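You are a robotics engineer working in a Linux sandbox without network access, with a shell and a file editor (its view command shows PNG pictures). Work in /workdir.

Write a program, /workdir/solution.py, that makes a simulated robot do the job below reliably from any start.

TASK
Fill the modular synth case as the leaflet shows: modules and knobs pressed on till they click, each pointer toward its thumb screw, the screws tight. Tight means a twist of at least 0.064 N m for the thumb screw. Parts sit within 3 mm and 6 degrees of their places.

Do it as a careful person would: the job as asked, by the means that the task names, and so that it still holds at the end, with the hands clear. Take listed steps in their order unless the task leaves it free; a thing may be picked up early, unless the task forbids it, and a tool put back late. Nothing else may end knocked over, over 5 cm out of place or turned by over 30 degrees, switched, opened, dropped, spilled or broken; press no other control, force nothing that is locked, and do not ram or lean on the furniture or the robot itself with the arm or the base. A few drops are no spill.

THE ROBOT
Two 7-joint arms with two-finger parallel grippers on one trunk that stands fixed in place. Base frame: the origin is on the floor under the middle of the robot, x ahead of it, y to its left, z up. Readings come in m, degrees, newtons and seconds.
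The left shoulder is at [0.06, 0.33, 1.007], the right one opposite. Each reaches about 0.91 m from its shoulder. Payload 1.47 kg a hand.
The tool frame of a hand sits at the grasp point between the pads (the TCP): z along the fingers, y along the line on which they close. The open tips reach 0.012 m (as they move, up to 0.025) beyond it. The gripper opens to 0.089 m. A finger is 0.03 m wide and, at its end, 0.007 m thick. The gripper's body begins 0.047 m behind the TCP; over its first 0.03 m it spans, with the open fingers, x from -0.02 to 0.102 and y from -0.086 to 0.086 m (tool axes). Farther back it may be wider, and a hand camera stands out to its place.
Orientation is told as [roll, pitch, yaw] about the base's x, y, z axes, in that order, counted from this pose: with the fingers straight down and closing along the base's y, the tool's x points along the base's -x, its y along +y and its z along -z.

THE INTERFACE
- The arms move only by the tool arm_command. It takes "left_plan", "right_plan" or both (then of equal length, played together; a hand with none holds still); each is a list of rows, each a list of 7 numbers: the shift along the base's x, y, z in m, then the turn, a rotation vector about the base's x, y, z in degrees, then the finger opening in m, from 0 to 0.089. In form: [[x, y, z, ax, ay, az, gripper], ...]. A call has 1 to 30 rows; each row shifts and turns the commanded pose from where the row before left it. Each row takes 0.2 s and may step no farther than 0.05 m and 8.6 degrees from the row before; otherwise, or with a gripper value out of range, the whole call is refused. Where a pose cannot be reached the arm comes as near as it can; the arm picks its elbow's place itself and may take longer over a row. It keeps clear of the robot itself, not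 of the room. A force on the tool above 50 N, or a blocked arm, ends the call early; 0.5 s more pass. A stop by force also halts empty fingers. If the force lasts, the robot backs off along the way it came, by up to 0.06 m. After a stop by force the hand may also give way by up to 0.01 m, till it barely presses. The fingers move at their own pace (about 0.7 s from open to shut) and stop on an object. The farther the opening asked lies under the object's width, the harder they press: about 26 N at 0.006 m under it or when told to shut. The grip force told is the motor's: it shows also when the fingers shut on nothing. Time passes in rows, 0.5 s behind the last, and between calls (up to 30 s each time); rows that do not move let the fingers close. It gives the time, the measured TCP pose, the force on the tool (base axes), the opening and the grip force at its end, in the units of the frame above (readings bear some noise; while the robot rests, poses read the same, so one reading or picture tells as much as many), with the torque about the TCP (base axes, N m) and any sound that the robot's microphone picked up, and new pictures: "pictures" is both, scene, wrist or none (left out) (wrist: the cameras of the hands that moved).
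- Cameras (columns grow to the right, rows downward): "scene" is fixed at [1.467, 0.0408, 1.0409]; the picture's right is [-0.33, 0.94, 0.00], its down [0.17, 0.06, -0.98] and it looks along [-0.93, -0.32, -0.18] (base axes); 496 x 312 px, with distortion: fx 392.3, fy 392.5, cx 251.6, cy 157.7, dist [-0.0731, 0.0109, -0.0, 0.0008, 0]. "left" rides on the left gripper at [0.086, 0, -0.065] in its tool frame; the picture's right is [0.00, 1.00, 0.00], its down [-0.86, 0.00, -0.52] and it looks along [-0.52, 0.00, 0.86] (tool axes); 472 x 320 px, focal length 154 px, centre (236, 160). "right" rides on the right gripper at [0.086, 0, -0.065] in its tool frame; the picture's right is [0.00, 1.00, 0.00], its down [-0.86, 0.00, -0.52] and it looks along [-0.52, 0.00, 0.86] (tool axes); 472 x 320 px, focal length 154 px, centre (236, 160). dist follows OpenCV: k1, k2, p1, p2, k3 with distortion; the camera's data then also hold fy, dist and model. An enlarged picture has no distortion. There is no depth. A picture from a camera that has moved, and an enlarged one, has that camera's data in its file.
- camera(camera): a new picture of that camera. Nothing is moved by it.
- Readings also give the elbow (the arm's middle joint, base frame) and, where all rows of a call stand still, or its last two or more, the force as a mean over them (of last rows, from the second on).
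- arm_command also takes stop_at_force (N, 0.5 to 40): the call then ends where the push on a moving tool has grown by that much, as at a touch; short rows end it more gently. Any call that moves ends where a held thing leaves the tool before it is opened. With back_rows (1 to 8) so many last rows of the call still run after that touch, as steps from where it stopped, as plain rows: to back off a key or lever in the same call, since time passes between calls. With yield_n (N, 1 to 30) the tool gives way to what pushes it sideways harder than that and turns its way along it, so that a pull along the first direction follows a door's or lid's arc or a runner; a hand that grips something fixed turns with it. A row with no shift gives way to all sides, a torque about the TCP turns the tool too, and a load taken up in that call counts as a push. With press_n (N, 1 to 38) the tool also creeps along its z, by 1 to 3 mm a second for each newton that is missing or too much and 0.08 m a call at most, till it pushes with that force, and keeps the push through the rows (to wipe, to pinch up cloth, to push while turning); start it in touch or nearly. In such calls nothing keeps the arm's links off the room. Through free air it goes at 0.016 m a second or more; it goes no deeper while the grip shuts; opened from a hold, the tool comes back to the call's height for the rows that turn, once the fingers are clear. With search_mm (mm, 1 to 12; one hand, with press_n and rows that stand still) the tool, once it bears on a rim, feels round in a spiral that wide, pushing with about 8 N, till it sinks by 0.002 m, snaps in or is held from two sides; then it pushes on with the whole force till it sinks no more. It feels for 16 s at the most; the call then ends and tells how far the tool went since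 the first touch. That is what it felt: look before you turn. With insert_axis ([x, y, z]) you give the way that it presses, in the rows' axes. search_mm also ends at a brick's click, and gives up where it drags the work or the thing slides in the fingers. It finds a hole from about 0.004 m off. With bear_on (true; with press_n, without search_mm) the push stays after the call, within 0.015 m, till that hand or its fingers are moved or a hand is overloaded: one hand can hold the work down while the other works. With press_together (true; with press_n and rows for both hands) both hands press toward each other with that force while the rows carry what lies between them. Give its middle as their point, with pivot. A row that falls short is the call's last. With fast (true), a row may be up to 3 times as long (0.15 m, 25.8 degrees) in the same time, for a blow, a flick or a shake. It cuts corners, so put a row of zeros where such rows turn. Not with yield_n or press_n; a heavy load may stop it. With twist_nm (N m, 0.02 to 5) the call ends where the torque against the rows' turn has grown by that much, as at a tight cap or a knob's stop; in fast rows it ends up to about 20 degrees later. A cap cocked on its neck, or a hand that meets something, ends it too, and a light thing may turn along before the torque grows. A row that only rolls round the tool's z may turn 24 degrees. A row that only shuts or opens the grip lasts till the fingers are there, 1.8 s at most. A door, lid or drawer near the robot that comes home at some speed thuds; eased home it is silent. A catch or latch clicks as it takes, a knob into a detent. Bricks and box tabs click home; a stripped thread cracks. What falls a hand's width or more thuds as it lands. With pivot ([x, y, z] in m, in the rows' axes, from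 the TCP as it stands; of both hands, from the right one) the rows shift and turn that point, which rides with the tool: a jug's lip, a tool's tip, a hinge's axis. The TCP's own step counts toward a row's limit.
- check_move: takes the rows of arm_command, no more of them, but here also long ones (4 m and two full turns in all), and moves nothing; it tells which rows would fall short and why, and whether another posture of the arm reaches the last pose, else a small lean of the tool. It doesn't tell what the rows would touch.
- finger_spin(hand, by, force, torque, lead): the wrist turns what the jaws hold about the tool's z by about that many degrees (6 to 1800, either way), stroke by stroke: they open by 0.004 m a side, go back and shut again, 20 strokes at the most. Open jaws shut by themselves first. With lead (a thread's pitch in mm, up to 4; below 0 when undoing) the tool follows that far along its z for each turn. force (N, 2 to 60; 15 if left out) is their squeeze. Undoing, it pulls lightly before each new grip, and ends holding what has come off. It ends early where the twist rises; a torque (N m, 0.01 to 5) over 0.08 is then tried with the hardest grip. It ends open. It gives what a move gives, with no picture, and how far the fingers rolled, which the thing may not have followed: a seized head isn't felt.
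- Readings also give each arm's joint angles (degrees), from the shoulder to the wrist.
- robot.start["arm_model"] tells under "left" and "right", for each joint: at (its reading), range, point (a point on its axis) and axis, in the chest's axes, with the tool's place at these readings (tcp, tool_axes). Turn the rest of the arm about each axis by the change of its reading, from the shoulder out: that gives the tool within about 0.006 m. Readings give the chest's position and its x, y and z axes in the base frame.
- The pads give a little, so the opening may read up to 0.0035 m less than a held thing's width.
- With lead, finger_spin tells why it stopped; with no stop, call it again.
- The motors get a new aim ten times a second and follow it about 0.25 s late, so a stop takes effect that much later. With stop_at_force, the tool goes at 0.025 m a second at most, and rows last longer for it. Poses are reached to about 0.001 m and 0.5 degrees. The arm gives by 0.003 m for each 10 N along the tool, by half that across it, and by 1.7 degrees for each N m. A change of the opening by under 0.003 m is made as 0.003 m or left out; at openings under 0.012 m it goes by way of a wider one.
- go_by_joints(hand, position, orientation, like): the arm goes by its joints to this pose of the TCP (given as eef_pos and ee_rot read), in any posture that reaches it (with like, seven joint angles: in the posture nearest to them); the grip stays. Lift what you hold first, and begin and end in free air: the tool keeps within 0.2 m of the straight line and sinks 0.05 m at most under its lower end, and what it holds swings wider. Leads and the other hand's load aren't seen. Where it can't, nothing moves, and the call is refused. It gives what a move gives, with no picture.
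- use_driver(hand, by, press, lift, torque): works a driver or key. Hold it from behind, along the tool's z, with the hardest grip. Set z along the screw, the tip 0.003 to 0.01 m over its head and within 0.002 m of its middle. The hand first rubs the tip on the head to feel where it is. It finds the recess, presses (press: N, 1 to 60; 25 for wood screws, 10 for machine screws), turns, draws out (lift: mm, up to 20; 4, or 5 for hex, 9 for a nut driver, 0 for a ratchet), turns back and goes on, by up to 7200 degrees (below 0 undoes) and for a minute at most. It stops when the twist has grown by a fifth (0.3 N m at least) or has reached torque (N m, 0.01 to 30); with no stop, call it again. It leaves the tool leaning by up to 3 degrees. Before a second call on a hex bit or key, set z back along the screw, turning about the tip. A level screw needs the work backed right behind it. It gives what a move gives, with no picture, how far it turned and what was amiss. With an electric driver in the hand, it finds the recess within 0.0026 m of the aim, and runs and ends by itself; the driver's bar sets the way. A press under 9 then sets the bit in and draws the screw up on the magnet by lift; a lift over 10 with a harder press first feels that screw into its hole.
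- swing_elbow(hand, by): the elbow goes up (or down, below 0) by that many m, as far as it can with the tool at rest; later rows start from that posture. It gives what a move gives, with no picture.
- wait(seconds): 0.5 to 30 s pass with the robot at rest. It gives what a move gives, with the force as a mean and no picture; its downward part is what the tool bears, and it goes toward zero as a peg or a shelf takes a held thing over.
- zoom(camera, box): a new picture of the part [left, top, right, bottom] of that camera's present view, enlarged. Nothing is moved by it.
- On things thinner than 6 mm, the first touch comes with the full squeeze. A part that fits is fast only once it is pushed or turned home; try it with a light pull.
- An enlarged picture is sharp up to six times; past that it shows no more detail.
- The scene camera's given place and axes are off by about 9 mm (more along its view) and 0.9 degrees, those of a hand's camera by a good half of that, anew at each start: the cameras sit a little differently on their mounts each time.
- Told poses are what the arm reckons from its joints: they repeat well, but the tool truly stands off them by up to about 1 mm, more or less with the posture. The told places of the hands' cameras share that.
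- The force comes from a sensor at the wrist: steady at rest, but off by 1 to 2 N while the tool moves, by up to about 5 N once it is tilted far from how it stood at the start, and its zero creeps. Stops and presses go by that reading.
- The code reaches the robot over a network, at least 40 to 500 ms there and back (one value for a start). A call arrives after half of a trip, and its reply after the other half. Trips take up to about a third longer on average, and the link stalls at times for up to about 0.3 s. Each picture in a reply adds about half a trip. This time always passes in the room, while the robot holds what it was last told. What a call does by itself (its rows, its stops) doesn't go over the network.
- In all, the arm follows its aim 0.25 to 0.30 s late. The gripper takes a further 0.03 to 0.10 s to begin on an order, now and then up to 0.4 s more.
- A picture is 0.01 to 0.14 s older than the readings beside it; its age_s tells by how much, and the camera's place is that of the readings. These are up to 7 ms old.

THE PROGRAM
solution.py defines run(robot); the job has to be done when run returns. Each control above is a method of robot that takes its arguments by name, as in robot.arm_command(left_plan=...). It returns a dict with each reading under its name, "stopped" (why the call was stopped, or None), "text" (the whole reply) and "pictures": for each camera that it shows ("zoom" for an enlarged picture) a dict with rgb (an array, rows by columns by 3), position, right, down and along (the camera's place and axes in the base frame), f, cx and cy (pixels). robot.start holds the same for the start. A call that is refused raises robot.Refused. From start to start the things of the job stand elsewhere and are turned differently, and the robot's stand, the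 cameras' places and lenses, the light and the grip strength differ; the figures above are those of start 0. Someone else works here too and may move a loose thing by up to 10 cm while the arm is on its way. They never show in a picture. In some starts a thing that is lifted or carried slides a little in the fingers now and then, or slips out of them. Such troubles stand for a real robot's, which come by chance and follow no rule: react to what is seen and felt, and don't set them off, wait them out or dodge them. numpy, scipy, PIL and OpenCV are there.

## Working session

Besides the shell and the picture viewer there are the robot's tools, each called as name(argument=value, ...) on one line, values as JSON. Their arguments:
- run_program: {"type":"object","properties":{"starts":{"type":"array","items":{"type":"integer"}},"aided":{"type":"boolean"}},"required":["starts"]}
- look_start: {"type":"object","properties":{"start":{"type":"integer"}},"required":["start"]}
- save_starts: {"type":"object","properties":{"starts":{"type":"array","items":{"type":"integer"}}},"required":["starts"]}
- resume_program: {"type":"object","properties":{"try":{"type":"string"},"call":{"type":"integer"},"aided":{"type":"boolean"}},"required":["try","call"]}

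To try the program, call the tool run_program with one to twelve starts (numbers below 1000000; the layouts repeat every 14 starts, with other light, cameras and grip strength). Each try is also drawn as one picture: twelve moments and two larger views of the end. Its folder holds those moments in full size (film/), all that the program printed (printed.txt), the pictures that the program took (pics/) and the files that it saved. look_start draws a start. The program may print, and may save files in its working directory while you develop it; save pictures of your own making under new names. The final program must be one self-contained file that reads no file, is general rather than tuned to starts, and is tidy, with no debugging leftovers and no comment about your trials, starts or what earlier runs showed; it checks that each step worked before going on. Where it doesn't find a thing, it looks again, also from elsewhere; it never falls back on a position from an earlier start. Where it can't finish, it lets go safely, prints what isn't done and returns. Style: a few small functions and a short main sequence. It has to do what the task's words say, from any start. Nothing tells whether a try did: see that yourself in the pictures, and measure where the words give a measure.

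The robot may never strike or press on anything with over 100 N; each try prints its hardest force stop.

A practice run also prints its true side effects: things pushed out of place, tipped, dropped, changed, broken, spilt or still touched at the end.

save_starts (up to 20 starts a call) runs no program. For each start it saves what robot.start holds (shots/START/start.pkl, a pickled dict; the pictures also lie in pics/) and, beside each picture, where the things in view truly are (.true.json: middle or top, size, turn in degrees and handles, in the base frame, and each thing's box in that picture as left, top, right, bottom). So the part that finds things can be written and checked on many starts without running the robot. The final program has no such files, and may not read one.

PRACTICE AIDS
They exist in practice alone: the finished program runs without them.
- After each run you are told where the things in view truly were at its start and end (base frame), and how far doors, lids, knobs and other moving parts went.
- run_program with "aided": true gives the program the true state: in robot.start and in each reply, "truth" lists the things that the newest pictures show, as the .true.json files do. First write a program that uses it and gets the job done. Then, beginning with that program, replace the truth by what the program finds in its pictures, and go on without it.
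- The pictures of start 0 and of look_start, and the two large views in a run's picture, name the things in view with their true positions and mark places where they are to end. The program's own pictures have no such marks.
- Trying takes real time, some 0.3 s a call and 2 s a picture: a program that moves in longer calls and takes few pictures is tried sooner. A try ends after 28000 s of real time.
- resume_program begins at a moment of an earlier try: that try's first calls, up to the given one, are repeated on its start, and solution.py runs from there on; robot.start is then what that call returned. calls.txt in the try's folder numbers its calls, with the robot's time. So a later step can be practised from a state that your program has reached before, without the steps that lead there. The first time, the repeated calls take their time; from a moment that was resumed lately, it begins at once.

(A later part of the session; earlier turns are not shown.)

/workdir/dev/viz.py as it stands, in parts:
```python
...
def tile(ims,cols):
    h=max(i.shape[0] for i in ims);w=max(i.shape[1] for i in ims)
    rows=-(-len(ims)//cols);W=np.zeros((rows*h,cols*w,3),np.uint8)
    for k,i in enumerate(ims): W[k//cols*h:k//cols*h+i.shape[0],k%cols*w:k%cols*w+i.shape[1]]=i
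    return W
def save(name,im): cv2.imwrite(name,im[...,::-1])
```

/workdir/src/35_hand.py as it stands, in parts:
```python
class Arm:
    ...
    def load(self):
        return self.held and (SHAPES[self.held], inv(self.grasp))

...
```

```bash
cd /workdir && ls && ls dev src runs && cat build.sh && cat src/00_head.py src/10_shapes.py
```

```text
build.sh
dev
lst.py
mont.py
pics
runs
shots
solution.py
src
start0
dev:
base.py
e1.py
e2.py
e3.py
e4.py
e5.py
e6.py
e7.py
e8.py
fit.py
kin.py
lib.py
t.py
t_cal.py
viz.py
x_arm.py

runs:
002_start9
003_start9
004_start4
005_start5
006_start2
007_start4
008_start4
009_start4
010_start4
011_start4
012_start4
013_start0
013_start1
013_start10
013_start11
013_start12
013_start2
013_start3
013_start5
013_start6
013_start7
013_start8
013_start9

src:
00_head.py
10_shapes.py
20_vision.py
30_arm.py
35_hand.py
#!/bin/bash
# usage: build.sh extra files...
cat src/*.py "$@" > solution.py
"""Fills the modular synth case with the right arm. Lengths are in mm, angles in degrees."""
from functools import cache
from itertools import product

import cv2
import numpy as np
from numpy.linalg import inv, norm
from scipy.ndimage import gaussian_filter1d
from scipy.spatial import ConvexHull
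from scipy.spatial.transform import Rotation


class Trouble(Exception):
    """A step did not work."""


# ---------------------------------------------------------------- poses

X, Y, Z = np.eye(3)
DOWN = np.diag([1., -1, -1, 1])


def pose(point=(0, 0, 0), axes=np.eye(3)):
    T = np.eye(4)
    T[:3, :3], T[:3, 3] = axes, point
    return T


def shift(x=0, y=0, z=0):
    return pose((x, y, z))


def twist(v):
    return pose(v[:3], Rotation.from_rotvec(v[3:], degrees=True).as_matrix())


def turn(axis, angle):
    return twist(np.r_[0, 0, 0, axis * angle])


def put(T, points):
    return np.asarray(points) @ T[:3, :3].T + T[:3, 3]


def gap(A, B):
    """The shift and the turn that lead from pose A to pose B, in the base's axes."""
    spin = Rotation.from_matrix(B[..., :3, :3] @ np.swapaxes(A[..., :3, :3], -1, -2))
    return np.concatenate([B[..., :3, 3] - A[..., :3, 3], spin.as_rotvec(degrees=True)], -1)


def near(A, B, distance, angle):
    d = gap(A, B)
    return norm(d[:3]) < distance and norm(d[3:]) < angle


def heading(v):
    return np.degrees(np.arctan2(v[1], v[0]))


def lean(azimuth, tilt, roll=0):
    """Tool axes with the fingers tilted from straight down toward the azimuth."""
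    return turn(Z, azimuth) @ turn(Y, -tilt) @ turn(Z, roll) @ DOWN


# ---------------------------------------------------------------- shapes

def block(x, y, z, bevel=0):
    """Corners of a box; a single number is a half size about zero."""
    spans = np.array([(-s, s) if np.isscalar(s) else s for s in (x, y, z)], float)
    corners = np.array(list(product(*spans)))
    inward = np.sign(spans.mean(1) - corners) * bevel
    return np.vstack([corners + inward * (1 - axis) for axis in np.eye(3)])


def circle(x, y, z, radius, n=24):
    a = np.arange(n) * 2 * np.pi / n
    return np.c_[x + radius * np.cos(a), y + radius * np.sin(a), np.full(n, z)]


def lathe(*profile, y=0):
    return np.vstack([circle(0, y, z, radius) for radius, z in profile])


def line(a, b, step=3, faces=(Z, -Z)):
    """Edge samples: place, direction and the normals of the two faces that meet there."""
    a, b = np.array(a, float), np.array(b, float)
    n = max(1, round(norm(b - a) / step))
    places = a + (np.arange(n)[:, None] + .5) / n * (b - a)
    return np.stack([places, *(np.tile(v, (n, 1)) for v in ((b - a) / norm(b - a), *faces))], 1)


def loop(points, step=3):
    return np.vstack([line(a, b, step) for a, b in zip(points, np.roll(points, 1, 0))])


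class Shape:
    """Convex solids, with their edges and with the marks that are printed on them."""

    def __init__(self, solids, marks=(), step=3, plain=()):
        hulls = [ConvexHull(s) for s in (*solids, *plain)]
        self.planes = [np.unique(h.equations.round(6), axis=0) for h in hulls]
        self.frames = np.array([pose((h.max_bound + h.min_bound) / 2) for h in hulls])
        self.halves = np.array([(h.max_bound - h.min_bound) / 2 for h in hulls])
        self.corners = np.vstack([h.points[h.vertices] for h in hulls])
        self.middle = (self.corners.max(0) + self.corners.min(0)) / 2
        edges = [np.zeros((0, 4, 3)), *marks]
        for hull in hulls[:len(solids)]:
            normals = hull.equations[:, :3]
            for (i, k), j in np.ndenumerate(hull.neighbors):
                if i < j and normals[i] @ normals[j] < .9999:
                    edges.append(line(*hull.points[np.delete(hull.simplices[i], k)], step, normals[[i, j]]))
        self.edges = np.vstack(edges)


def case_shape():
    marks = [loop(circle(x, SCREW_Y, 38, 1.65, 12)) for x in BAYS.values()]
    for s in (1, -1):
        marks += [line((-72, s * y, 38), (72, s * y, 38), 4) for y in (48.6, 66.7)]
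        marks += [loop(circle(s * x, -51.3, 40.2, 4.65, 12)) for x in (85, 98.2)]
        marks += [line((s * 76.4, y - 7, 40), (s * 76.4, y + 7, 40)) for y in (57, -57)]
    cheeks = [block(x, 69, (0, 44), 1) for x in ((-119, -107), (107, 119))]
    walls = [block(107, y, (0, 38)) for y in ((-66.7, -48.5), (48.5, 66.7))]
    walls += [block(x, 64.2, (0, 40)) for x in ((-107, -76.4), (76.4, 107))]
    walls += [block((x - 2, x + 2), 48.5, (0, 34)) for x in DIVIDERS] + [block(107, 60, (0, 8))]
    return Shape(cheeks, marks, 4, walls)


def module_shape(half, shaft):
    solids = [block(half - 2.6, 45, (0, 30)), block(half, 64.25, (30, 32)), block(13, (-26, -14), (31, 52), .9)]
    marks = [loop(circle(0, SCREW_Y, 32, 2.5, 12))]
    marks += [loop(circle(s * half * .44, -51.3, 32.1, 4.65, 12)) for s in (1, -1)]
    if not shaft:
        return Shape(solids, marks)
    marks.append(loop(circle(0, SHAFT_Y, 46, 2.1, 12)))
    return Shape(solids, marks, 3, [lathe((3, 32), (3, 46), y=SHAFT_Y)])


def finger_shape(x, y, z, radius):
    """A flat piece of a finger, its end at z with rounded corners."""
    rim = np.vstack([circle(s * (x - radius), z - radius, 0, radius, 16) for s in (1, -1)])[:, :2]
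    return np.array([(u, v, w) for (u, w), v in product([*rim, (x, z - 38), (-x, z - 38)], y)])


def finger_tip(opening):
    """How far the finger tips reach beyond the TCP."""
    return np.sqrt(55 ** 2 - (opening / 2 - 9) ** 2) - 29.7


@cache
def hand_shape(opening):
    y, z = opening / 2, finger_tip(opening)
    solids, plain = [], []
    for side in ((1, 1, 1), (1, -1, 1)):
        solids += [side * finger_shape(half, (y + a, y + b), z - back, r) for half, a, b, back, r in FINGER]
        plain += [side * block(15, (y + 2, y + 20), (z - 66, z - 38)), side * block(8, (y + 15, y + 43), (z - 88, z - 46))]
    plain += [block(26, 52, (-80, -46)), block(38, 52, (-150, -80)), block((-60, -30), 18, (-119, -80))]
    return Shape(solids, (), 1, plain)


FINGER = [(14.6, 0, 1.5, 1, 3), (16, 1.5, 6.9, 0, 4), (8.5, 6.9, 12.9, 7.5, 7)]
WIDEST, CRUISE = 88, 85
MIDDLE_POSTURE = np.array([25, 10, 0, 100, 0, 70])
SCREW_Y, SHAFT_Y, DIVIDERS = 56, 18, (-15.24, 25.4)
BAYS = {'oscillator': -45.72, 'noise': 5.08, 'filter': 50.8}
HALF_WIDTH = {'oscillator': 30.3, 'noise': 20.15, 'filter': 25.2}
KNOBS = {'blue knob': 'oscillator', 'red knob': 'filter'}
SCREWS = ('screw 1', 'screw 2', 'screw 3')
POINTER = loop(np.array([(-.9, 1, 17.1), (.9, 1, 17.1), (.9, 9.2, 17.1), (-.9, 9.2, 17.1)]), 1)
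SHAPES = {
    'case': case_shape(),
    **{name: module_shape(half, name in KNOBS.values()) for name, half in HALF_WIDTH.items()},
    **dict.fromkeys(KNOBS, Shape([lathe((10, 0), (9.2, 17))], [POINTER], 2)),
    **dict.fromkeys(SCREWS, Shape([lathe((7, 0), (8, 1), (8, 12), (7, 13)), lathe((.9, -8), (1.9, -6.6), (1.9, 0))], (), 1)),
    'block': Shape([block(54, 18, (0, 16))], [loop(circle(x, 0, 16, 2.6, 12)) for x in (-36, 0, 36)]),
    'leaflet': Shape([block(210, (0, 320), (-3, 0))], (), 8, [block(208, (2, 318), (-150, -2))]),
    'wall': Shape([], plain=[block(2000, (205, 700), 2000)]),
    'table': Shape([], plain=[block(2000, 2000, (-500, -3))]),
}
WRIST = Shape([], plain=[block((70, 110), 22, (-100, -60)), block((30, 95), 10, (-150, -90)), block(44, 44, (-250, -150))])


def separation(frames, halves, things):
    """The least gap between each box (frame, half sizes) and the things (shape, pose); below zero they overlap."""
    others = np.vstack([T @ shape.frames for shape, T in things])
    sizes = np.vstack([shape.halves for shape, _ in things])
    M = inv(others) @ frames[..., None, :, :]
    R, t = M[..., :3, :3], M[..., :3, 3]
    a, b = np.broadcast_to(halves[..., None, :], t.shape), np.broadcast_to(sizes, t.shape)
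    gaps = (abs(t) - b - (abs(R) * a[..., None, :]).sum(-1)).max(-1)
    close = gaps < 20
    own = R[close].transpose(0, 2, 1)
    axes = np.concatenate([own, np.cross(np.eye(3)[:, None], own[:, None]).reshape(-1, 9, 3)], 1)
    spans = abs(axes @ t[close][..., None]) - abs(axes) @ b[close][..., None] - abs(axes @ R[close]) @ a[close][..., None]
    lengths = norm(axes, axis=2)
    gaps[close] = np.maximum(gaps[close], np.where(lengths > .05, spans[..., 0] / (lengths + 1e-9), -99).max(1))
    return gaps.min(-1)
```

```bash
cd /workdir && cat src/20_vision.py src/30_arm.py src/35_hand.py
```

```text
# ---------------------------------------------------------------- fitting shapes to pictures

class View:
    """A picture of the hand's camera, with the camera's pose and the hand that may hide things in it."""

    def __init__(self, picture, camera, hand):
        self.rgb = picture['rgb'].astype(np.float32)
        self.f, self.centre = picture['f'], np.array([picture['cx'], picture['cy']]) - .5
        self.camera, self.hand = camera, hand

    def pixels(self, points):
        p = put(inv(self.camera), points)
        return p[..., :2] / np.maximum(p[..., 2:], 1) * self.f + self.centre

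    def shows(self, pixels):
        return ((pixels > 2) & (pixels < np.array(self.rgb.shape[1::-1]) - 3)).all(-1)

    def sample(self, pixels):
        return cv2.remap(self.rgb, pixels.astype(np.float32), None, cv2.INTER_LINEAR, borderMode=cv2.BORDER_REPLICATE)


def hidden(points, eye, things, beyond=0):
    """Whether the things cut the lines of sight to the points, or their sequels by that many lengths."""
    cut = np.zeros(len(points), bool)
    for shape, T in things:
        start, end = put(inv(T), points), put(inv(T), eye)
        for planes in shape.planes:
            outside = start @ planes[:, :3].T + planes[:, 3] + .15
            rate = end @ planes[:, :3].T + planes[:, 3] + .15 - outside + 1e-9
            enter = np.where(rate < 0, -outside / rate, -beyond).max(1, initial=-beyond)
            cut |= enter < np.where(rate > 0, -outside / rate, 1).min(1, initial=1)
    return cut


def visible_edges(shape, T, view, others, beyond=0):
    """The outline and the marks of a shape, as far as the view shows them."""
    eye = view.camera[:3, 3]
    facing = np.einsum('nfi,ni->nf', shape.edges[:, 2:], put(inv(T), eye) - shape.edges[:, 0]) > 0
    edges = shape.edges[facing[:, 0] != facing[:, 1]]
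    edges = edges[view.shows(view.pixels(put(T, edges[:, 0])))]
    return edges[~hidden(put(T, edges[:, 0]), eye, [(shape, T), *others], beyond)]


def find_edges(view, T, edges, reach, dark):
    """Looks across each edge for the picture's own: gives its normal, its place along that, and its strength."""
    at, ahead, out = (view.pixels(put(T, edges[:, 0] + .1 * v)) for v in (0, edges[:, 1], edges[:, 2] + edges[:, 3]))
    along = (ahead - at) / (norm(ahead - at, axis=1)[:, None] + 1e-9)
    across = along[:, ::-1] * (-1, 1)
    across[((out - at) * across).sum(1) < 0] *= -1
    step = max(.5, reach / 12)
    offsets = np.arange(-16, 17) * step
    spots = at[:, None] + offsets[:, None] * across[:, None]
    profile = np.mean([view.sample(spots + k * max(1, step) * along[:, None]) for k in range(-2, 3)], 0)
    slope = gaussian_filter1d(profile, max(1, .8 / step), axis=1, order=1)
    strength = np.maximum(slope.mean(2), 0) if dark else norm(slope, axis=2)
    peaks = (strength >= np.roll(strength, 1, 1)) & (strength >= np.roll(strength, -1, 1)) & (abs(offsets) <= reach)
    best = np.argmax(peaks * np.sqrt(strength) * np.exp(-(offsets / reach) ** 2), 1).clip(1, 31)
    a, b, c = (strength[np.arange(len(at)), best + k] for k in (-1, 0, 1))
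    offset = offsets[best] + step * np.clip(.5 * (a - c) / np.minimum(a - 2 * b + c, -1e-6), -.5, .5)
    return across, (at * across).sum(1) + offset, peaks.any(1) * np.clip(b / 4, 0, 1)


def align(sights, frame, spread, reaches, dark=False):
    """Moves a frame till the edges that ride on it lie on those in the pictures.

    sights(frame) lists (view, pose in the frame, edges); spread tells how far the frame may be off along and about
    its axes. Gives the frame and the share of the edges that were found where they should be."""
    x, prior, share = np.zeros(6), np.diag(np.array(spread, float) ** -2), 0
    for reach in reaches:
        rows, misses, weights, widths = [], [], [], []
        for view, local, edges in sights(frame @ twist(x)):
            if len(edges) < 5:
                continue
            T, points = frame @ twist(x) @ local, put(local, edges[:, 0])
            width = max(2, reach * view.f / norm(put(T, edges[:, 0].mean(0)) - view.camera[:3, 3]))
            across, target, weight = find_edges(view, T, edges, width, dark)
            places = [(view.pixels(put(frame @ twist(x + d), points)) * across).sum(1) for d in np.eye(7, 6, -1) * .01]
            rows.append(np.transpose(places[1:] - places[0]) / .01)
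            misses.append(places[0] - target)
            weights.append(weight)
            widths.append(np.full(len(edges), width))
        if not rows:
            return frame, 0
        J, miss, weight, width = (np.concatenate(v) for v in (rows, misses, weights, widths))
        step = np.zeros(6)
        for softness in (.6, .6, .3, .3, .3):
            w = weight / (1 + ((miss + J @ step) / (softness * width)) ** 2) ** 2 / (width / 2) ** 2
            step = np.linalg.solve(J.T @ (J * w[:, None]) + prior, -J.T @ (w * miss) - prior @ x)
        x += step
        share = np.mean(np.minimum(2 * weight, 1) * (abs(miss + J @ step) < width / 2))
    return frame @ twist(x), share


def fit(shape, T, views, others, axes, spread, reaches):
    """Refines the pose of a thing in some views; spread is told along and about the axes given."""
    frame = pose(put(T, shape.middle), axes[:3, :3])
    local = inv(frame) @ T

    def sights(F):
        return [(v, local, visible_edges(shape, F @ local, v, [v.hand, *others])) for v in views]

    frame, share = align(sights, frame, spread, reaches)
    return frame @ local, share


# ---------------------------------------------------------------- the arm

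class Linkage:
    """Forward and inverse kinematics of the right arm, for many postures at once."""

    def __init__(self, start):
        model = start['arm_model']['right']
        chest = pose(np.multiply(start['chest position'], 1000), np.transpose(start['chest axes']))
        self.at = np.array(model['at'])
        self.points = put(chest, np.multiply(model['point'], 1000))
        self.axes = np.array(model['axis']) @ chest[:3, :3].T
        self.axes /= norm(self.axes, axis=1)[:, None]
        self.tool = chest @ pose(np.multiply(model['tcp'], 1000), np.transpose(model['tool_axes']))
        self.low, self.high = (np.array(model['range']) + (15, -15)).T
        self.low[3] = 36
        self.shoulder = self.points[0]

    def forward(self, q):
        """The tool's poses, and the joints' places and axes."""
        T, points, axes = np.tile(np.eye(4), (len(q), 1, 1)), [], []
        for point, axis, angle in zip(self.points, self.axes, (q - self.at).T):
            points.append(T[:, :3, :3] @ point + T[:, :3, 3])
            axes.append(T[:, :3, :3] @ axis)
            T[:, :3, :3] = T[:, :3, :3] @ Rotation.from_rotvec(angle[:, None] * axis, degrees=True).as_matrix()
            T[:, :3, 3] = points[-1] - T[:, :3, :3] @ point
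        return T @ self.tool, np.stack(points, 1), np.stack(axes, 1)

    def solve(self, goals, q=None):
        """Postures for the tool poses, near q or else with the elbow up, and whether they reach them."""
        rounds = 30 if q is None else 12
        q = self.guess(goals) if q is None else np.array(np.broadcast_to(q, (len(goals), 7)))
        for left in range(rounds, -1, -1):
            T, points, axes = self.forward(q)
            error = gap(T, goals) * (1, 1, 1, 4, 4, 4)
            if not left:
                return q, norm(error, axis=1) < .5
            J = np.concatenate([np.cross(axes, T[:, None, :3, 3] - points) * np.pi / 180, 4 * axes], 2)
            push = (J @ error[..., None])[..., 0]
            J[((q <= self.low) & (push < 0)) | ((q >= self.high) & (push > 0))] = 0
            relax = -q * (0, 0, .15, 0, .03, 0, 0) * (left > 12)
            rest = error[..., None] - J.transpose(0, 2, 1) @ relax[..., None]
            step = relax + (J @ np.linalg.solve(J.transpose(0, 2, 1) @ J + .03 * np.eye(6), rest))[..., 0]
            q = np.clip(q + step / np.maximum(1, abs(step).max(1, keepdims=True) / 15), self.low, self.high)

    def guess(self, goals):
        """Rough postures, from the place of the wrist."""
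        wrist = goals[:, :3, 3] - 247 * goals[:, :3, 2] - self.shoulder
        azimuth, distance = heading(wrist.T), norm(wrist, axis=1)
        bend = 2 * np.degrees(np.arccos(np.clip((distance + 76 * goals[:, 2, 2]) / 649, .3, .98)))
        q = np.zeros((len(goals), 7))
        q[:, 0], q[:, 3] = azimuth, bend + 23
        q[:, 1] = 80 - np.degrees(np.arcsin(wrist[:, 2] / distance)) - .55 * bend
        q[:, 5] = 180 - q[:, 1] - q[:, 3]
        T, _, axes = self.forward(q)
        forearm, hinge = axes[:, 4], axes[:, 5]
        side, ahead = ((goals[:, :3, 2] * v).sum(1) for v in (hinge, np.cross(hinge, forearm)))
        sign = np.where(ahead < -abs(side) - .05, -1, 1)
        q[:, 4] = np.degrees(np.arctan2(sign * side, sign * ahead + .2))
        q[:, 5] = sign * np.degrees(np.arccos(np.clip((goals[:, :3, 2] * forearm).sum(1), -1, 1)))
        T, _, axes = self.forward(q)
        q[:, 6] = (gap(T, goals)[:, 3:] * axes[:, 6]).sum(1)
        return np.clip(q, self.low, self.high)


class Arm:
    """The right arm: its readings, its plain moves, its camera and what it knows of the things around it."""

    def __init__(self, robot):
        self.robot, self.linkage = robot, Linkage(robot.start)
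        self.read(robot.start)
        self.lens = lens = robot.start['pictures']['right']
        axes = Rotation.from_matrix(np.transpose([lens['right'], lens['down'], lens['along']])).as_matrix()
        self.mount = inv(self.tool) @ pose(np.multiply(lens['position'], 1000), axes)
        self.asked = WIDEST
        self.places, self.mounted = {}, {}
        self.held, self.grasp = None, None

    def read(self, reply):
        axes = Rotation.from_euler('xyz', reply['right_ee_rot'], degrees=True).as_matrix() * (-1, 1, -1)
        self.tool = pose(np.multiply(reply['right_eef_pos'], 1000), axes)
        self.opening = reply['right_gripper_width'] * 1000
        self.joints = np.array(reply['right_joint angles'])
        return reply

    def do(self, control, **arguments):
        return self.read(getattr(self.robot, control)(**arguments))

    def follow(self, *path, pace=45, rest=0, **options):
        """Goes straight from pose to pose, and gives the last reply."""
        rows = []
        for A, B in zip((self.tool, *path), path):
            d = gap(A, B)
            n = int(max(norm(d[:3]) / pace, norm(d[3:]) / min(8, pace))) + 1
            rows += [[*d[:3] / n / 1000, *d[3:] / n, self.asked / 1000]] * n
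        rows += [[0] * 6 + [self.asked / 1000]] * rest
        for i in range(0, len(rows), 30):
            reply = self.do('arm_command', right_plan=np.array(rows[i:i + 30]).tolist(), **options)
            if reply['stopped']:
                break
        return reply

    def grip(self, opening):
        self.asked = opening
        self.follow(rest=1)

    def view(self, point, radius):
        """A picture that is enlarged to a ball round the point."""
        p = put(inv(self.tool @ self.mount), point)
        size, f = np.array(self.lens['rgb'].shape[1::-1]), self.lens['f']
        half = size / 2 * np.clip(2 * f * radius * norm(p) / p[2] ** 2 / size[1], 1 / 6, 1)
        middle = np.clip(p[:2] / p[2] * f + (self.lens['cx'], self.lens['cy']), half, size - half)
        picture = self.robot.zoom(camera='right', box=[*(middle - half).tolist(), *(middle + half).tolist()])
        return View(picture['pictures']['zoom'], self.tool @ self.mount, (hand_shape(round(self.opening, 1)), self.tool))

    def things(self, *but):
        return [(SHAPES[name], T) for name, T in self.places.items() if name not in (self.held, *but)]

    def outline(self, opening, load):
        """The frames and half sizes of the boxes round the hand and its load, and their corners, in the tool's axes."""
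        parts = [(hand_shape(round(opening)), np.eye(4)), (WRIST, np.eye(4)), *([load] if load else [])]
        return [np.vstack(v) for v in zip(*((T @ shape.frames, shape.halves, put(T, shape.corners)) for shape, T in parts))]

    def load(self):
        return self.held and (SHAPES[self.held], inv(self.grasp))

    def raised(self, tools, height=CRUISE):
        """The tool poses, lifted till the hand and its load pass over everything on the table."""
        tools = np.array(tools)
        lowest = (tools[:, 2, :3] @ self.outline(self.asked, self.load())[2].T).min(1)
        tools[:, 2, 3] = np.maximum(tools[:, 2, 3], self.places['table'][2, 3] + height - lowest)
        return tools

    def room(self, tools, q, opening, things, load=None):
        """The least gap between the things and the arm, at each tool pose with its posture."""
        frames, halves, _ = self.outline(opening, load)
        _, joints, axes = self.linkage.forward(q)
        links = np.tile(np.eye(4), (len(q), 3, 1, 1))
        elbow, wrist = joints[:, 3] - 75 * axes[:, 3], joints[:, 5] + tools[:, :3, 3] - _[:, :3, 3]
        links[..., :3, 3] = np.stack([elbow, (elbow + wrist) / 2, wrist], 1)
        frames = np.concatenate([tools[:, None] @ frames, links], 1)
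        return separation(frames, np.vstack([halves, np.full((3, 3), 52)]), things).min(1)

    def rate(self, tools, opening, things):
        """The room at each tool pose, far below zero where it or the way down to it is out of reach, and the postures."""
        room = np.full(len(tools), -99.)
        high = self.raised(tools)
        high[:, 2, 3] = np.maximum(high[:, 2, 3], tools[:, 2, 3] + 90)
        q, good = self.linkage.solve(tools)
        if good.any():
            above, reached = self.linkage.solve(high[good], q[good])
            gaps = np.minimum(self.room(tools[good], q[good], opening, things), self.room(high[good], above, opening, things))
            room[good] = np.where(reached, gaps, -99)
        return room, q

    def move(self, *path, **options):
        stopped = self.follow(*path, **options)['stopped']
        if stopped:
            raise Trouble(f'a move was {stopped}')

    def settle(self, goal, pace=45):
        for _ in range(3):
            self.move(goal, pace=pace, rest=2)
            if near(self.tool, goal, .7, .5):
                return
        if not near(self.tool, goal, 2.5, 1.5):
            raise Trouble('the hand did not get to its place')

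    def rise(self):
        high = self.raised([self.tool])[0]
        if not near(self.tool, high, 3, 1):
            self.move(high)

    def travel(self, goal):
        """Rises, and swings the short way of the joints, or round by the middle, till the tool is at or over the goal."""
        self.rise()
        goal = self.raised([goal])
        (end,), _ = self.linkage.solve(goal)
        t = np.linspace(0, 1, int(abs(end - self.joints).max() / 8) + 4)[:, None]
        detour = np.r_[MIDDLE_POSTURE - (self.joints + end)[:6] / 2, 0]
        for share in (0, .4, .8, 1.2):
            q = self.joints + t * (end - self.joints) + share * 4 * t * (1 - t) * detour
            path = self.raised(self.linkage.forward(q)[0])
            room = self.room(path, q, self.opening, self.things(), self.load())
            if room.min() > min(12, room[0] - 2, room[-1] - 2):
                break
        else:
            raise Trouble('there is no free way')
        self.move(*path[1:-1], goal[0], rest=2)
        if not near(self.tool, goal[0], 5, 3):
            raise Trouble('the hand did not get to its place')
```

```bash
cd /workdir && cat dev/lib.py dev/e8.py dev/t_cal.py; cat dev/fit.py; cat lst.py
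```

```text
import sys, glob, pickle, time, json
sys.path.insert(0, '/workdir/dev')
for f in sorted(glob.glob('/workdir/src/*.py')):
    exec(compile(open(f).read(), f, 'exec'))
from viz import tile, save
np.set_printoptions(precision=2, suppress=True, linewidth=200)
MOUNT0 = pose((86, 0, -65), Rotation.from_matrix(np.transpose([Y, (-.8556, 0, -.5176), (-.5176, 0, .8556)])).as_matrix())
def overlay(view, sets, k=2, gamma=1.):
    im = cv2.resize(np.clip(255 * (view.rgb / 255) ** gamma, 0, 255).astype(np.uint8), None, fx=k, fy=k, interpolation=cv2.INTER_CUBIC)
    for P, c in zip(sets, [(255, 0, 255), (0, 255, 0), (255, 255, 0), (0, 255, 255)] * 9):
        for u, v in (view.pixels(P) + .5) * k - .5:
            if abs(u) < 5000 and abs(v) < 5000:
                cv2.circle(im, (int(u * 8), int(v * 8)), 7, c, -1, cv2.LINE_AA, 3)
    return im


import pickle, json, glob


def run(robot):
    arm = Arm(robot)
    log = []
    def keep(tag, view):
        log.append(dict(tag=tag, rgb=view.rgb.astype(np.uint8), f=view.f, cx=view.centre[0] + .5, cy=view.centre[1] + .5, tool=arm.tool, opening=arm.opening, mount=arm.mount))
    def travel(T):
        arm.travel(T)
        print(gap(arm.tool, T).round(1), arm.joints.round(), arm.linkage.solve(T[None])[0].round())
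    d = (np.array([.35, .45, 1.1]) - robot.start['left_eef_pos']) / 12
    robot.arm_command(left_plan=[[*d.tolist(), 0, 0, 0, .089]] * 12)
    S = arm.linkage.shoulder
    arm.places['table'] = shift(z=S[2] - 80)
    arm.follow(pose(put(shift(*S) @ turn(Z, 21), (480, 0, 55)), arm.tool[:3, :3]))
    for r, t, az, aims in [(480, 10, az, (-30, 12)) for az in (21, 3)] + [(660, 35, az, (15,)) for az in (3, 21, 39)] + [(480, 10, 39, (-20, 12))]:
        T = shift(*S) @ turn(Z, az) @ shift(r, 0, 55) @ lean(0, t)
        travel(T)
        for aim in aims:
            keep('survey', arm.view((arm.tool @ arm.mount)[:3, 3] + put(turn(Z, az), (aim, 0, -100)), 43))
    travel(shift(*S) @ turn(Z, 45) @ shift(700, 0, -40) @ lean(20, 45))
    for y in (-44, 44):
        keep('fing', arm.view(put(arm.tool, (0, y, 4)), 19))
    arm.grip(20)
    arm.follow(rest=2)
    keep('fing', arm.view(put(arm.tool, (0, 0, 19)), 21))
    arm.grip(WIDEST)
    truth = {}
    for t in robot.start['truth']:
        truth[(t['name'], tuple(t['centre']))] = t
        if 'synth leaflet' in t['name']:
            L = shift(*np.multiply(t['centre'][:2], 1000), 730) @ turn(Z, t['yaw']) @ shift(y=-97)
            arm.places.update(table=shift(z=730), leaflet=L @ turn(X, 56), wall=shift(*L[:3, 3]) @ turn(Z, 180))
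    for (name, c), t in sorted(truth.items(), key=lambda k: -k[0][1][1]):
        radius = {'case': 130, 'module': 80, 'screw': 25, 'knob': 25, 'block': 65}.get(name.split()[-1])
        if radius:
            P = np.array(c) * 1000
            az = heading(P - S)
            T = np.array([shift(*P) @ lean(az, tilt) @ shift(-40, 0, -(150 if radius > 100 else 120)) for tilt in (15, 0, 30, 45)])
            T = arm.raised(T)
            q, ok = arm.linkage.solve(T)
            ok &= arm.room(T, q, 88, arm.things()) > 10
            if not ok.any():
                print('no view', name, c, arm.room(T, q, 88, arm.things()), q)
                continue
            travel(T[ok][0])
            keep(('close', name, c), arm.view(P, radius))
    pickle.dump(dict(log=log, truth=list(truth.values())), open('log.pkl', 'wb'))
from lib import *
import fit as old
ims=[]
for run in ('007_start4','008_start4'):
    L=[l for l in pickle.load(open(f'runs/{run}/log.pkl','rb')) if l['tag']=='fing']
    xo=old.calib([dict(l,state={'right_gripper_width':l['opening']/1000}) for l in L])
    Mo=MOUNT0@twist(np.r_[xo[:3]*1000,np.degrees(xo[3:])])
    views=[View(l,np.eye(4),hand_shape(l['opening'])) for l in L]
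    local=inv(MOUNT0)
    t=time.time()
    F,share=align(lambda F:[(v,local,visible_edges(v.hand,F@local,v,[],3)) for v in views],np.eye(4),[5]*3+[.6]*3,(12,8,4,2,1,.5,.3,.3),True)
    M=inv(F@local);print(share,gap(MOUNT0,M),gap(MOUNT0,Mo),time.time()-t)
for v in views:
    ims.append(overlay(v,[put(inv(Mo),visible_edges(v.hand,inv(Mo),v,[])[:,0])],1.5,.6))
L=pickle.load(open(f'runs/009_start4/log.pkl','rb'))
l=L[-2];v=View(l,np.eye(4),hand_shape(l['opening']))
ims.append(overlay(v,[put(inv(Mo),visible_edges(v.hand,inv(Mo),v,[])[:,0])],1.5,.6))
save('pics/a.png',tile(ims,2))
import numpy as np, cv2, pickle
from scipy.spatial.transform import Rotation as Rot
from scipy.ndimage import gaussian_filter1d
R0=np.diag([-1.,1,-1])
def pose(p=(0,0,0),R=np.eye(3)):
    T=np.eye(4);T[:3,:3]=R;T[:3,3]=p;return T
def twist(x): return pose(x[:3],Rot.from_rotvec(x[3:6]).as_matrix())
def tf(T,P): return np.asarray(P)@T[:3,:3].T+T[:3,3]
inv=np.linalg.inv
def campose(l): return pose(l['position'],Rot.from_matrix(np.c_[l['right'],l['down'],l['along']]).as_matrix())
def toolpose(l,h='right'):
    s=l['state'];return pose(s[h+'_eef_pos'],Rot.from_euler('xyz',s[h+'_ee_rot'],degrees=True).as_matrix()@R0)
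MOUNT=pose([.086,0,-.065],Rot.from_matrix(np.c_[[0,1,0],[-.8556,0,-.5176],[-.5176,0,.8556]]).as_matrix())
def pix(l,Pc): return Pc[...,:2]/Pc[...,2:]*l['f']+[l['cx']-.5,l['cy']-.5]
def seg(a,b,step=.002):
    a,b=np.array(a,float),np.array(b,float);L=np.linalg.norm(b-a);n=max(1,round(L/step))
    t=(np.arange(n)+.5)/n
    return np.c_[a+t[:,None]*(b-a),np.tile((b-a)/L,(n,1))]
def search(l,Pc,Tc,reach,polar=False):
    uv=pix(l,Pc);t=pix(l,Pc+1e-4*Tc)-uv;t/=np.linalg.norm(t,axis=1)[:,None]+1e-12
    n=np.c_[-t[:,1],t[:,0]]
    step=max(.5,reach/12);s=np.arange(-12-4,12+5)*step
    G=(uv[:,None,None]+s[None,:,None,None]*n[:,None,None]+np.arange(-2,3)[None,None,:,None]*max(1,step)*t[:,None,None]).astype(np.float32)
    if 'im' not in l: l['im']=l['rgb'].astype(np.float32)
    pr=cv2.remap(l['im'],G[...,0].reshape(len(uv),-1),G[...,1].reshape(len(uv),-1),cv2.INTER_LINEAR,borderMode=cv2.BORDER_REPLICATE).reshape(len(uv),len(s),5,3).mean(2)
    g=gaussian_filter1d(pr,max(1,.8/step),axis=1,order=1)
    m=np.maximum(g.mean(2),0)*1.7 if polar else np.linalg.norm(g,axis=2)
    peak=(m>=np.roll(m,1,1))&(m>=np.roll(m,-1,1))&(abs(s)<=reach)
    k=np.argmax(np.sqrt(m)*peak*np.exp(-.5*(s/reach*1.5)**2),1).clip(1,len(s)-2);i=np.arange(len(uv))
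    a,b,c=m[i,k-1],m[i,k],m[i,k+1]
    d=s[k]+step*np.clip(.5*(a-c)/np.minimum(a-2*b+c,-1e-6),-.5,.5)
    H,W=l['rgb'].shape[:2]
    ok=peak[i,k]&(uv[:,0]>3)&(uv[:,0]<W-4)&(uv[:,1]>3)&(uv[:,1]<H-4)&(Pc[:,2]>.01)
    return n,(uv*n).sum(1)+d,ok*np.clip(b/4,0,1)
def solve(L,model,x,sig,reaches,polar=False,quiet=False):
    """model(x,i)-> edges (N,6) in the frame of camera i, keep mask"""
    x=np.array(x,float);x0=x.copy();sig=np.array(sig,float)
    for reach in reaches:
        M=[]
        for i,l in enumerate(L):
            E,keep=model(x,i);sc=l['f']/np.median(E[:,2])
            n,d,w=search(l,E[:,:3],E[:,3:],max(2,reach*sc),polar);M.append((n,d,w*keep,max(2,reach*sc)))
        res=lambda x:np.concatenate([(pix(l,model(x,i)[0][:,:3])*M[i][0]).sum(1)-M[i][1] for i,l in enumerate(L)])
        w0=np.concatenate([m[2] for m in M]);c=np.concatenate([np.full(len(m[2]),m[3]) for m in M])
        r=res(x);J=np.stack([(res(x+1e-6*e)-r)/1e-6 for e in np.eye(len(x))],1)
        dx=0*x
        for it in range(6):
            rr=r+J@dx;w=w0/(1+(rr/(c*(.6 if it<2 else .25)))**2)**2/(c/2)**2
            dx=np.linalg.solve(J.T@(J*w[:,None])+np.diag(sig**-2),-J.T@(w*r)-(x-x0)/sig**2)
        x=x+dx
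    rr=r+J@dx
    if not quiet: print('inl',((abs(rr)<1)*(w0>.3)).sum(),'of',(w0>0).sum(),'med',np.median(abs(rr[w0>.3])).round(3))
    return x
def draw(l,E,keep=None,k=2):
    im=cv2.resize(l['rgb'],None,fx=k,fy=k,interpolation=cv2.INTER_CUBIC)
    uv=(pix(l,E[:,:3])+.5)*k-.5
    for j,(u,v) in enumerate(uv):
        if (keep is None or keep[j]) and abs(u)<5000 and abs(v)<5000: cv2.circle(im,(int(u*8),int(v*8)),6,(255,0,255),-1,cv2.LINE_AA,3)
    return im
def etf(T,E): return np.c_[tf(T,E[:,:3]),E[:,3:]@T[:3,:3].T]
def tip(w): return -.0297+np.sqrt(.055**2-(w/2-.009)**2)
def fingers(w,g):
    pw,pt,mw,mt,rw,rt,dw=g   # pad half width, pad end below tip, plate half width, plate outer, rib half width, rib outer
    y=w/2+dw;z=tip(w);out=[]
    for s in(1,-1):
        e=[((-pw,y,z-.03),(-pw,y,z-.005)),((-.012,y,z-pt),(.012,y,z-pt)),((mw,y+mt,z-.005),(mw,y+mt,z-.018))]
        for a,b in e:
            a=np.array(a)*[1,s,1];b=np.array(b)*[1,s,1]
            out.append(seg(a,b,.001) if s>0 else seg(b,a,.001))
    return np.vstack(out)
def calib(F,quiet=True):
    g0=[.0146,.001,.016,.0069,.0085,.012,0]
    def model(x,i):
        E=fingers(F[i]['state']['right_gripper_width'],g0)*[1,1,1,-1,-1,-1];return etf(inv(MOUNT@twist(x)),E),np.ones(len(E),bool)
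    return solve(F,model,[0]*6,[.005]*3+[.01]*3,[.012,.008,.004,.002,.001,.0005,.0003,.0003],True,quiet)
def fixed(l,x):
    C=campose(l)@twist(x)
    return dict(l,position=C[:3,3],right=C[:3,0],down=C[:3,1],along=C[:3,2])
def rz(d): return Rot.from_euler('z',d,degrees=True).as_matrix()
def circ(c,r,n=12,u=(1,0,0),v=(0,1,0)):
    a=np.arange(n)[:,None]*2*np.pi/n;u=np.array(u);v=np.array(v)
    return np.c_[c+r*(np.cos(a)*u+np.sin(a)*v),-np.sin(a)*u+np.cos(a)*v]
def segn(a,b,n):
    a,b=np.array(a,float),np.array(b,float);L=np.linalg.norm(b-a)
    t=(np.arange(n)+.5)/n
    return np.c_[a+t[:,None]*(b-a),np.tile((b-a)/L,(n,1))]
cnames='zr yi yo hy hr h0 h1 h2 zp xp yp jx jd jy jr'.split()
cg0=np.array([38,48.5,66.8,56,1.6,-45.72,5.08,50.8,40.6,75.8,64.25,91.6,6.6,-51.3,4.7])/1e3
def caseE(g=cg0):
    zr,yi,yo,hy,hr,h0,h1,h2,zp,xp,yp,jx,jd,jy,jr=g;E=[]
    for s in(1,-1):
        E+=[segn((-.07,s*yi,zr),(.07,s*yi,zr),30),segn((-.07,s*yo,zr),(.07,s*yo,zr),30)]
        for t in(1,-1):
            E+=[segn((s*xp,t*.050,zp),(s*xp,t*.062,zp),5),circ((s*jx+t*jd,jy,zp),jr)]
    E+=[circ((h,hy,zr),hr) for h in(h0,h1,h2)]
    return np.vstack(E)
def boxE(lo,hi,n=10):
    import itertools
    lo,hi=np.array(lo,float),np.array(hi,float);out=[]
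    for ax in range(3):
        o=[a for a in range(3) if a!=ax]
        for s,t in itertools.product((0,1),repeat=2):
            a=lo.copy();a[o[0]]=(lo,hi)[s][o[0]];a[o[1]]=(lo,hi)[t][o[1]];b=a.copy();b[ax]=hi[ax];out.append(segn(a+.1*(b-a),b-.1*(b-a),n))
    return np.vstack(out)
def hidden(P,eye,boxes,m=.0004):
    h=np.zeros(len(P),bool);d=eye-P
    for lo,hi in boxes:
        a=(np.array(lo)+m-P)/d;b=(np.array(hi)-m-P)/d
        h|=np.maximum(np.minimum(a,b).max(1),0)<np.minimum(np.maximum(a,b).min(1),1)
    return h
import json,pickle,sys
for s in range(14):
    seen={}
    for c in ['scene','left','right']:
        for t in json.load(open(f'shots/{s}/pics/000_{c}.true.json'))['things']:
            seen[(t['name'],tuple(t['centre']))]=t
    d=pickle.load(open(f'shots/{s}/start.pkl','rb'))
    print('==',s,d['left_eef_pos'],d['right_eef_pos'],d['chest position'],d['pictures']['scene']['position'],d['pictures']['scene']['along'],d['pictures']['scene']['f'],d['pictures']['left']['f'],d['pictures']['left']['rgb'].shape)
    for k,t in seen.items(): print('   ',t['name'],t['centre'],t['size'],t['yaw'],t['tilt'],t['foot_top_z'])
```

```bash
cd /workdir && cat dev/viz.py; ls start0/pics; cat > dev/t.py <<'EOF'
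from lib import *
D=pickle.load(open('runs/013_start2/log.pkl','rb'))
ims=[l['rgb'] for l in D['log']]
print([(l['tag'],round(l['f'])) for l in D['log']])
for t in D['truth']: print(t)
save('pics/a.png',tile(ims[:12],4))
save('pics/b.png',tile(ims[12:],4))
EOF
python dev/t.py
```

```text
import numpy as np, cv2, pickle, sys
def proj(c,P):
    d=np.asarray(P)-c['position'];z=d@c['along']
    return np.stack([c['cx']+c['f']*(d@c['right'])/z,c['cy']+c['f']*(d@c['down'])/z],-1)
def rect(c,O,ex,ey,xr,yr,res,grid=.01,gain=1.0):
    xs=np.arange(xr[0],xr[1],res);ys=np.arange(yr[0],yr[1],res)
    X,Y=np.meshgrid(xs,ys)
    P=np.asarray(O)+X[...,None]*np.asarray(ex)+Y[...,None]*np.asarray(ey)
    uv=(proj(c,P)-.5).astype(np.float32)
    im=cv2.remap(c['rgb'],uv[...,0],uv[...,1],cv2.INTER_CUBIC)
    im=np.clip(255*(im/255.)**(1/gain),0,255).astype(np.uint8)
    if grid:
        ov=im.copy()
        for g in np.arange(np.ceil(xr[0]/grid),xr[1]/grid):
            u=int(round((g*grid-xr[0])/res));cv2.line(ov,(u,0),(u,len(ys)),(255,255,0),1)
        for g in np.arange(np.ceil(yr[0]/grid),yr[1]/grid):
            v=int(round((g*grid-yr[0])/res));cv2.line(ov,(0,v),(len(xs),v),(255,255,0),1)
        im=cv2.addWeighted(im,.75,ov,.25,0)
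        for g in np.arange(np.ceil(xr[0]/grid),xr[1]/grid):
            u=int(round((g*grid-xr[0])/res));cv2.putText(im,'%d'%round(g*grid*1000),(u-8,10),0,.33,(255,0,255),1)
        for g in np.arange(np.ceil(yr[0]/grid),yr[1]/grid):
            v=int(round((g*grid-yr[0])/res));cv2.putText(im,'%d'%round(g*grid*1000),(0,v+3),0,.33,(255,0,255),1)
    return im
def tile(ims,cols):
    h=max(i.shape[0] for i in ims);w=max(i.shape[1] for i in ims)
    rows=-(-len(ims)//cols);W=np.zeros((rows*h,cols*w,3),np.uint8)
    for k,i in enumerate(ims): W[k//cols*h:k//cols*h+i.shape[0],k%cols*w:k%cols*w+i.shape[1]]=i
    return W
def save(name,im): cv2.imwrite(name,im[...,::-1])
000_left.json
000_left.png
000_right.json
000_right.png
000_scene.json
000_scene.png
[('survey', 386), ('survey', 292), ('survey', 386), ('survey', 292), ('survey', 373), ('survey', 374), ('survey', 374), ('survey', 369), ('survey', 294), ('fing', 762), ('fing', 767), ('fing', 861), (('close', 'filter module', (0.502, 0.093, 0.756)), 350), (('close', 'oscillator module', (0.617, 0.033, 0.756)), 348), (('close', 'red knob', (0.57, -0.082, 0.738)), 922), (('close', 'modular synth case', (0.776, -0.121, 0.752)), 241), (('close', 'thumb screw', (0.606, -0.133, 0.738)), 922), (('close', 'screw block', (0.525, -0.222, 0.738)), 428), (('close', 'thumb screw', (0.44, -0.231, 0.738)), 921), (('close', 'noise module', (0.74, -0.263, 0.75)), 348), (('close', 'blue knob', (0.608, -0.268, 0.738)), 922), (('close', 'thumb screw', (0.502, -0.28, 0.738)), 921)]
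{'name': 'modular synth case', 'centre': [0.776, -0.121, 0.752], 'size': [0.238, 0.138, 0.044], 'yaw': -180.0, 'tilt': 0, 'foot_top_z': [0.73, 0.774]}
{'name': 'oscillator module', 'centre': [0.617, 0.033, 0.756], 'size': [0.06, 0.128, 0.052], 'yaw': -167.0, 'tilt': 0, 'foot_top_z': [0.73, 0.782]}
{'name': 'noise module', 'centre': [0.74, -0.263, 0.75], 'size': [0.04, 0.128, 0.052], 'yaw': 90.0, 'tilt': 85, 'foot_top_z': [0.728, 0.771]}
{'name': 'filter module', 'centre': [0.502, 0.093, 0.756], 'size': [0.05, 0.128, 0.052], 'yaw': -146.0, 'tilt': 0, 'foot_top_z': [0.73, 0.782]}
{'name': 'thumb screw', 'centre': [0.502, -0.28, 0.738], 'size': [0.016, 0.016, 0.021], 'yaw': 21.0, 'tilt': 90, 'foot_top_z': [0.73, 0.746]}
{'name': 'thumb screw', 'centre': [0.606, -0.133, 0.738], 'size': [0.016, 0.016, 0.021], 'yaw': -29.0, 'tilt': 90, 'foot_top_z': [0.73, 0.746]}
{'name': 'thumb screw', 'centre': [0.44, -0.231, 0.738], 'size': [0.016, 0.016, 0.021], 'yaw': 97.0, 'tilt': 90, 'foot_top_z': [0.73, 0.746]}
{'name': 'blue knob', 'centre': [0.608, -0.268, 0.738], 'size': [0.02, 0.02, 0.017], 'yaw': 128.0, 'tilt': 0, 'foot_top_z': [0.73, 0.747]}
{'name': 'red knob', 'centre': [0.57, -0.082, 0.738], 'size': [0.02, 0.02, 0.017], 'yaw': 95.0, 'tilt': 0, 'foot_top_z': [0.73, 0.747]}
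{'name': 'screw block', 'centre': [0.525, -0.222, 0.738], 'size': [0.108, 0.036, 0.016], 'yaw': 180.0, 'tilt': 0, 'foot_top_z': [0.73, 0.746]}
{'name': 'modular synth leaflet', 'centre': [0.708, -0.43, 0.863], 'size': [0.42, 0.193, 0.265], 'yaw': 179.0, 'tilt': 0, 'foot_top_z': [0.73, 0.995]}
```

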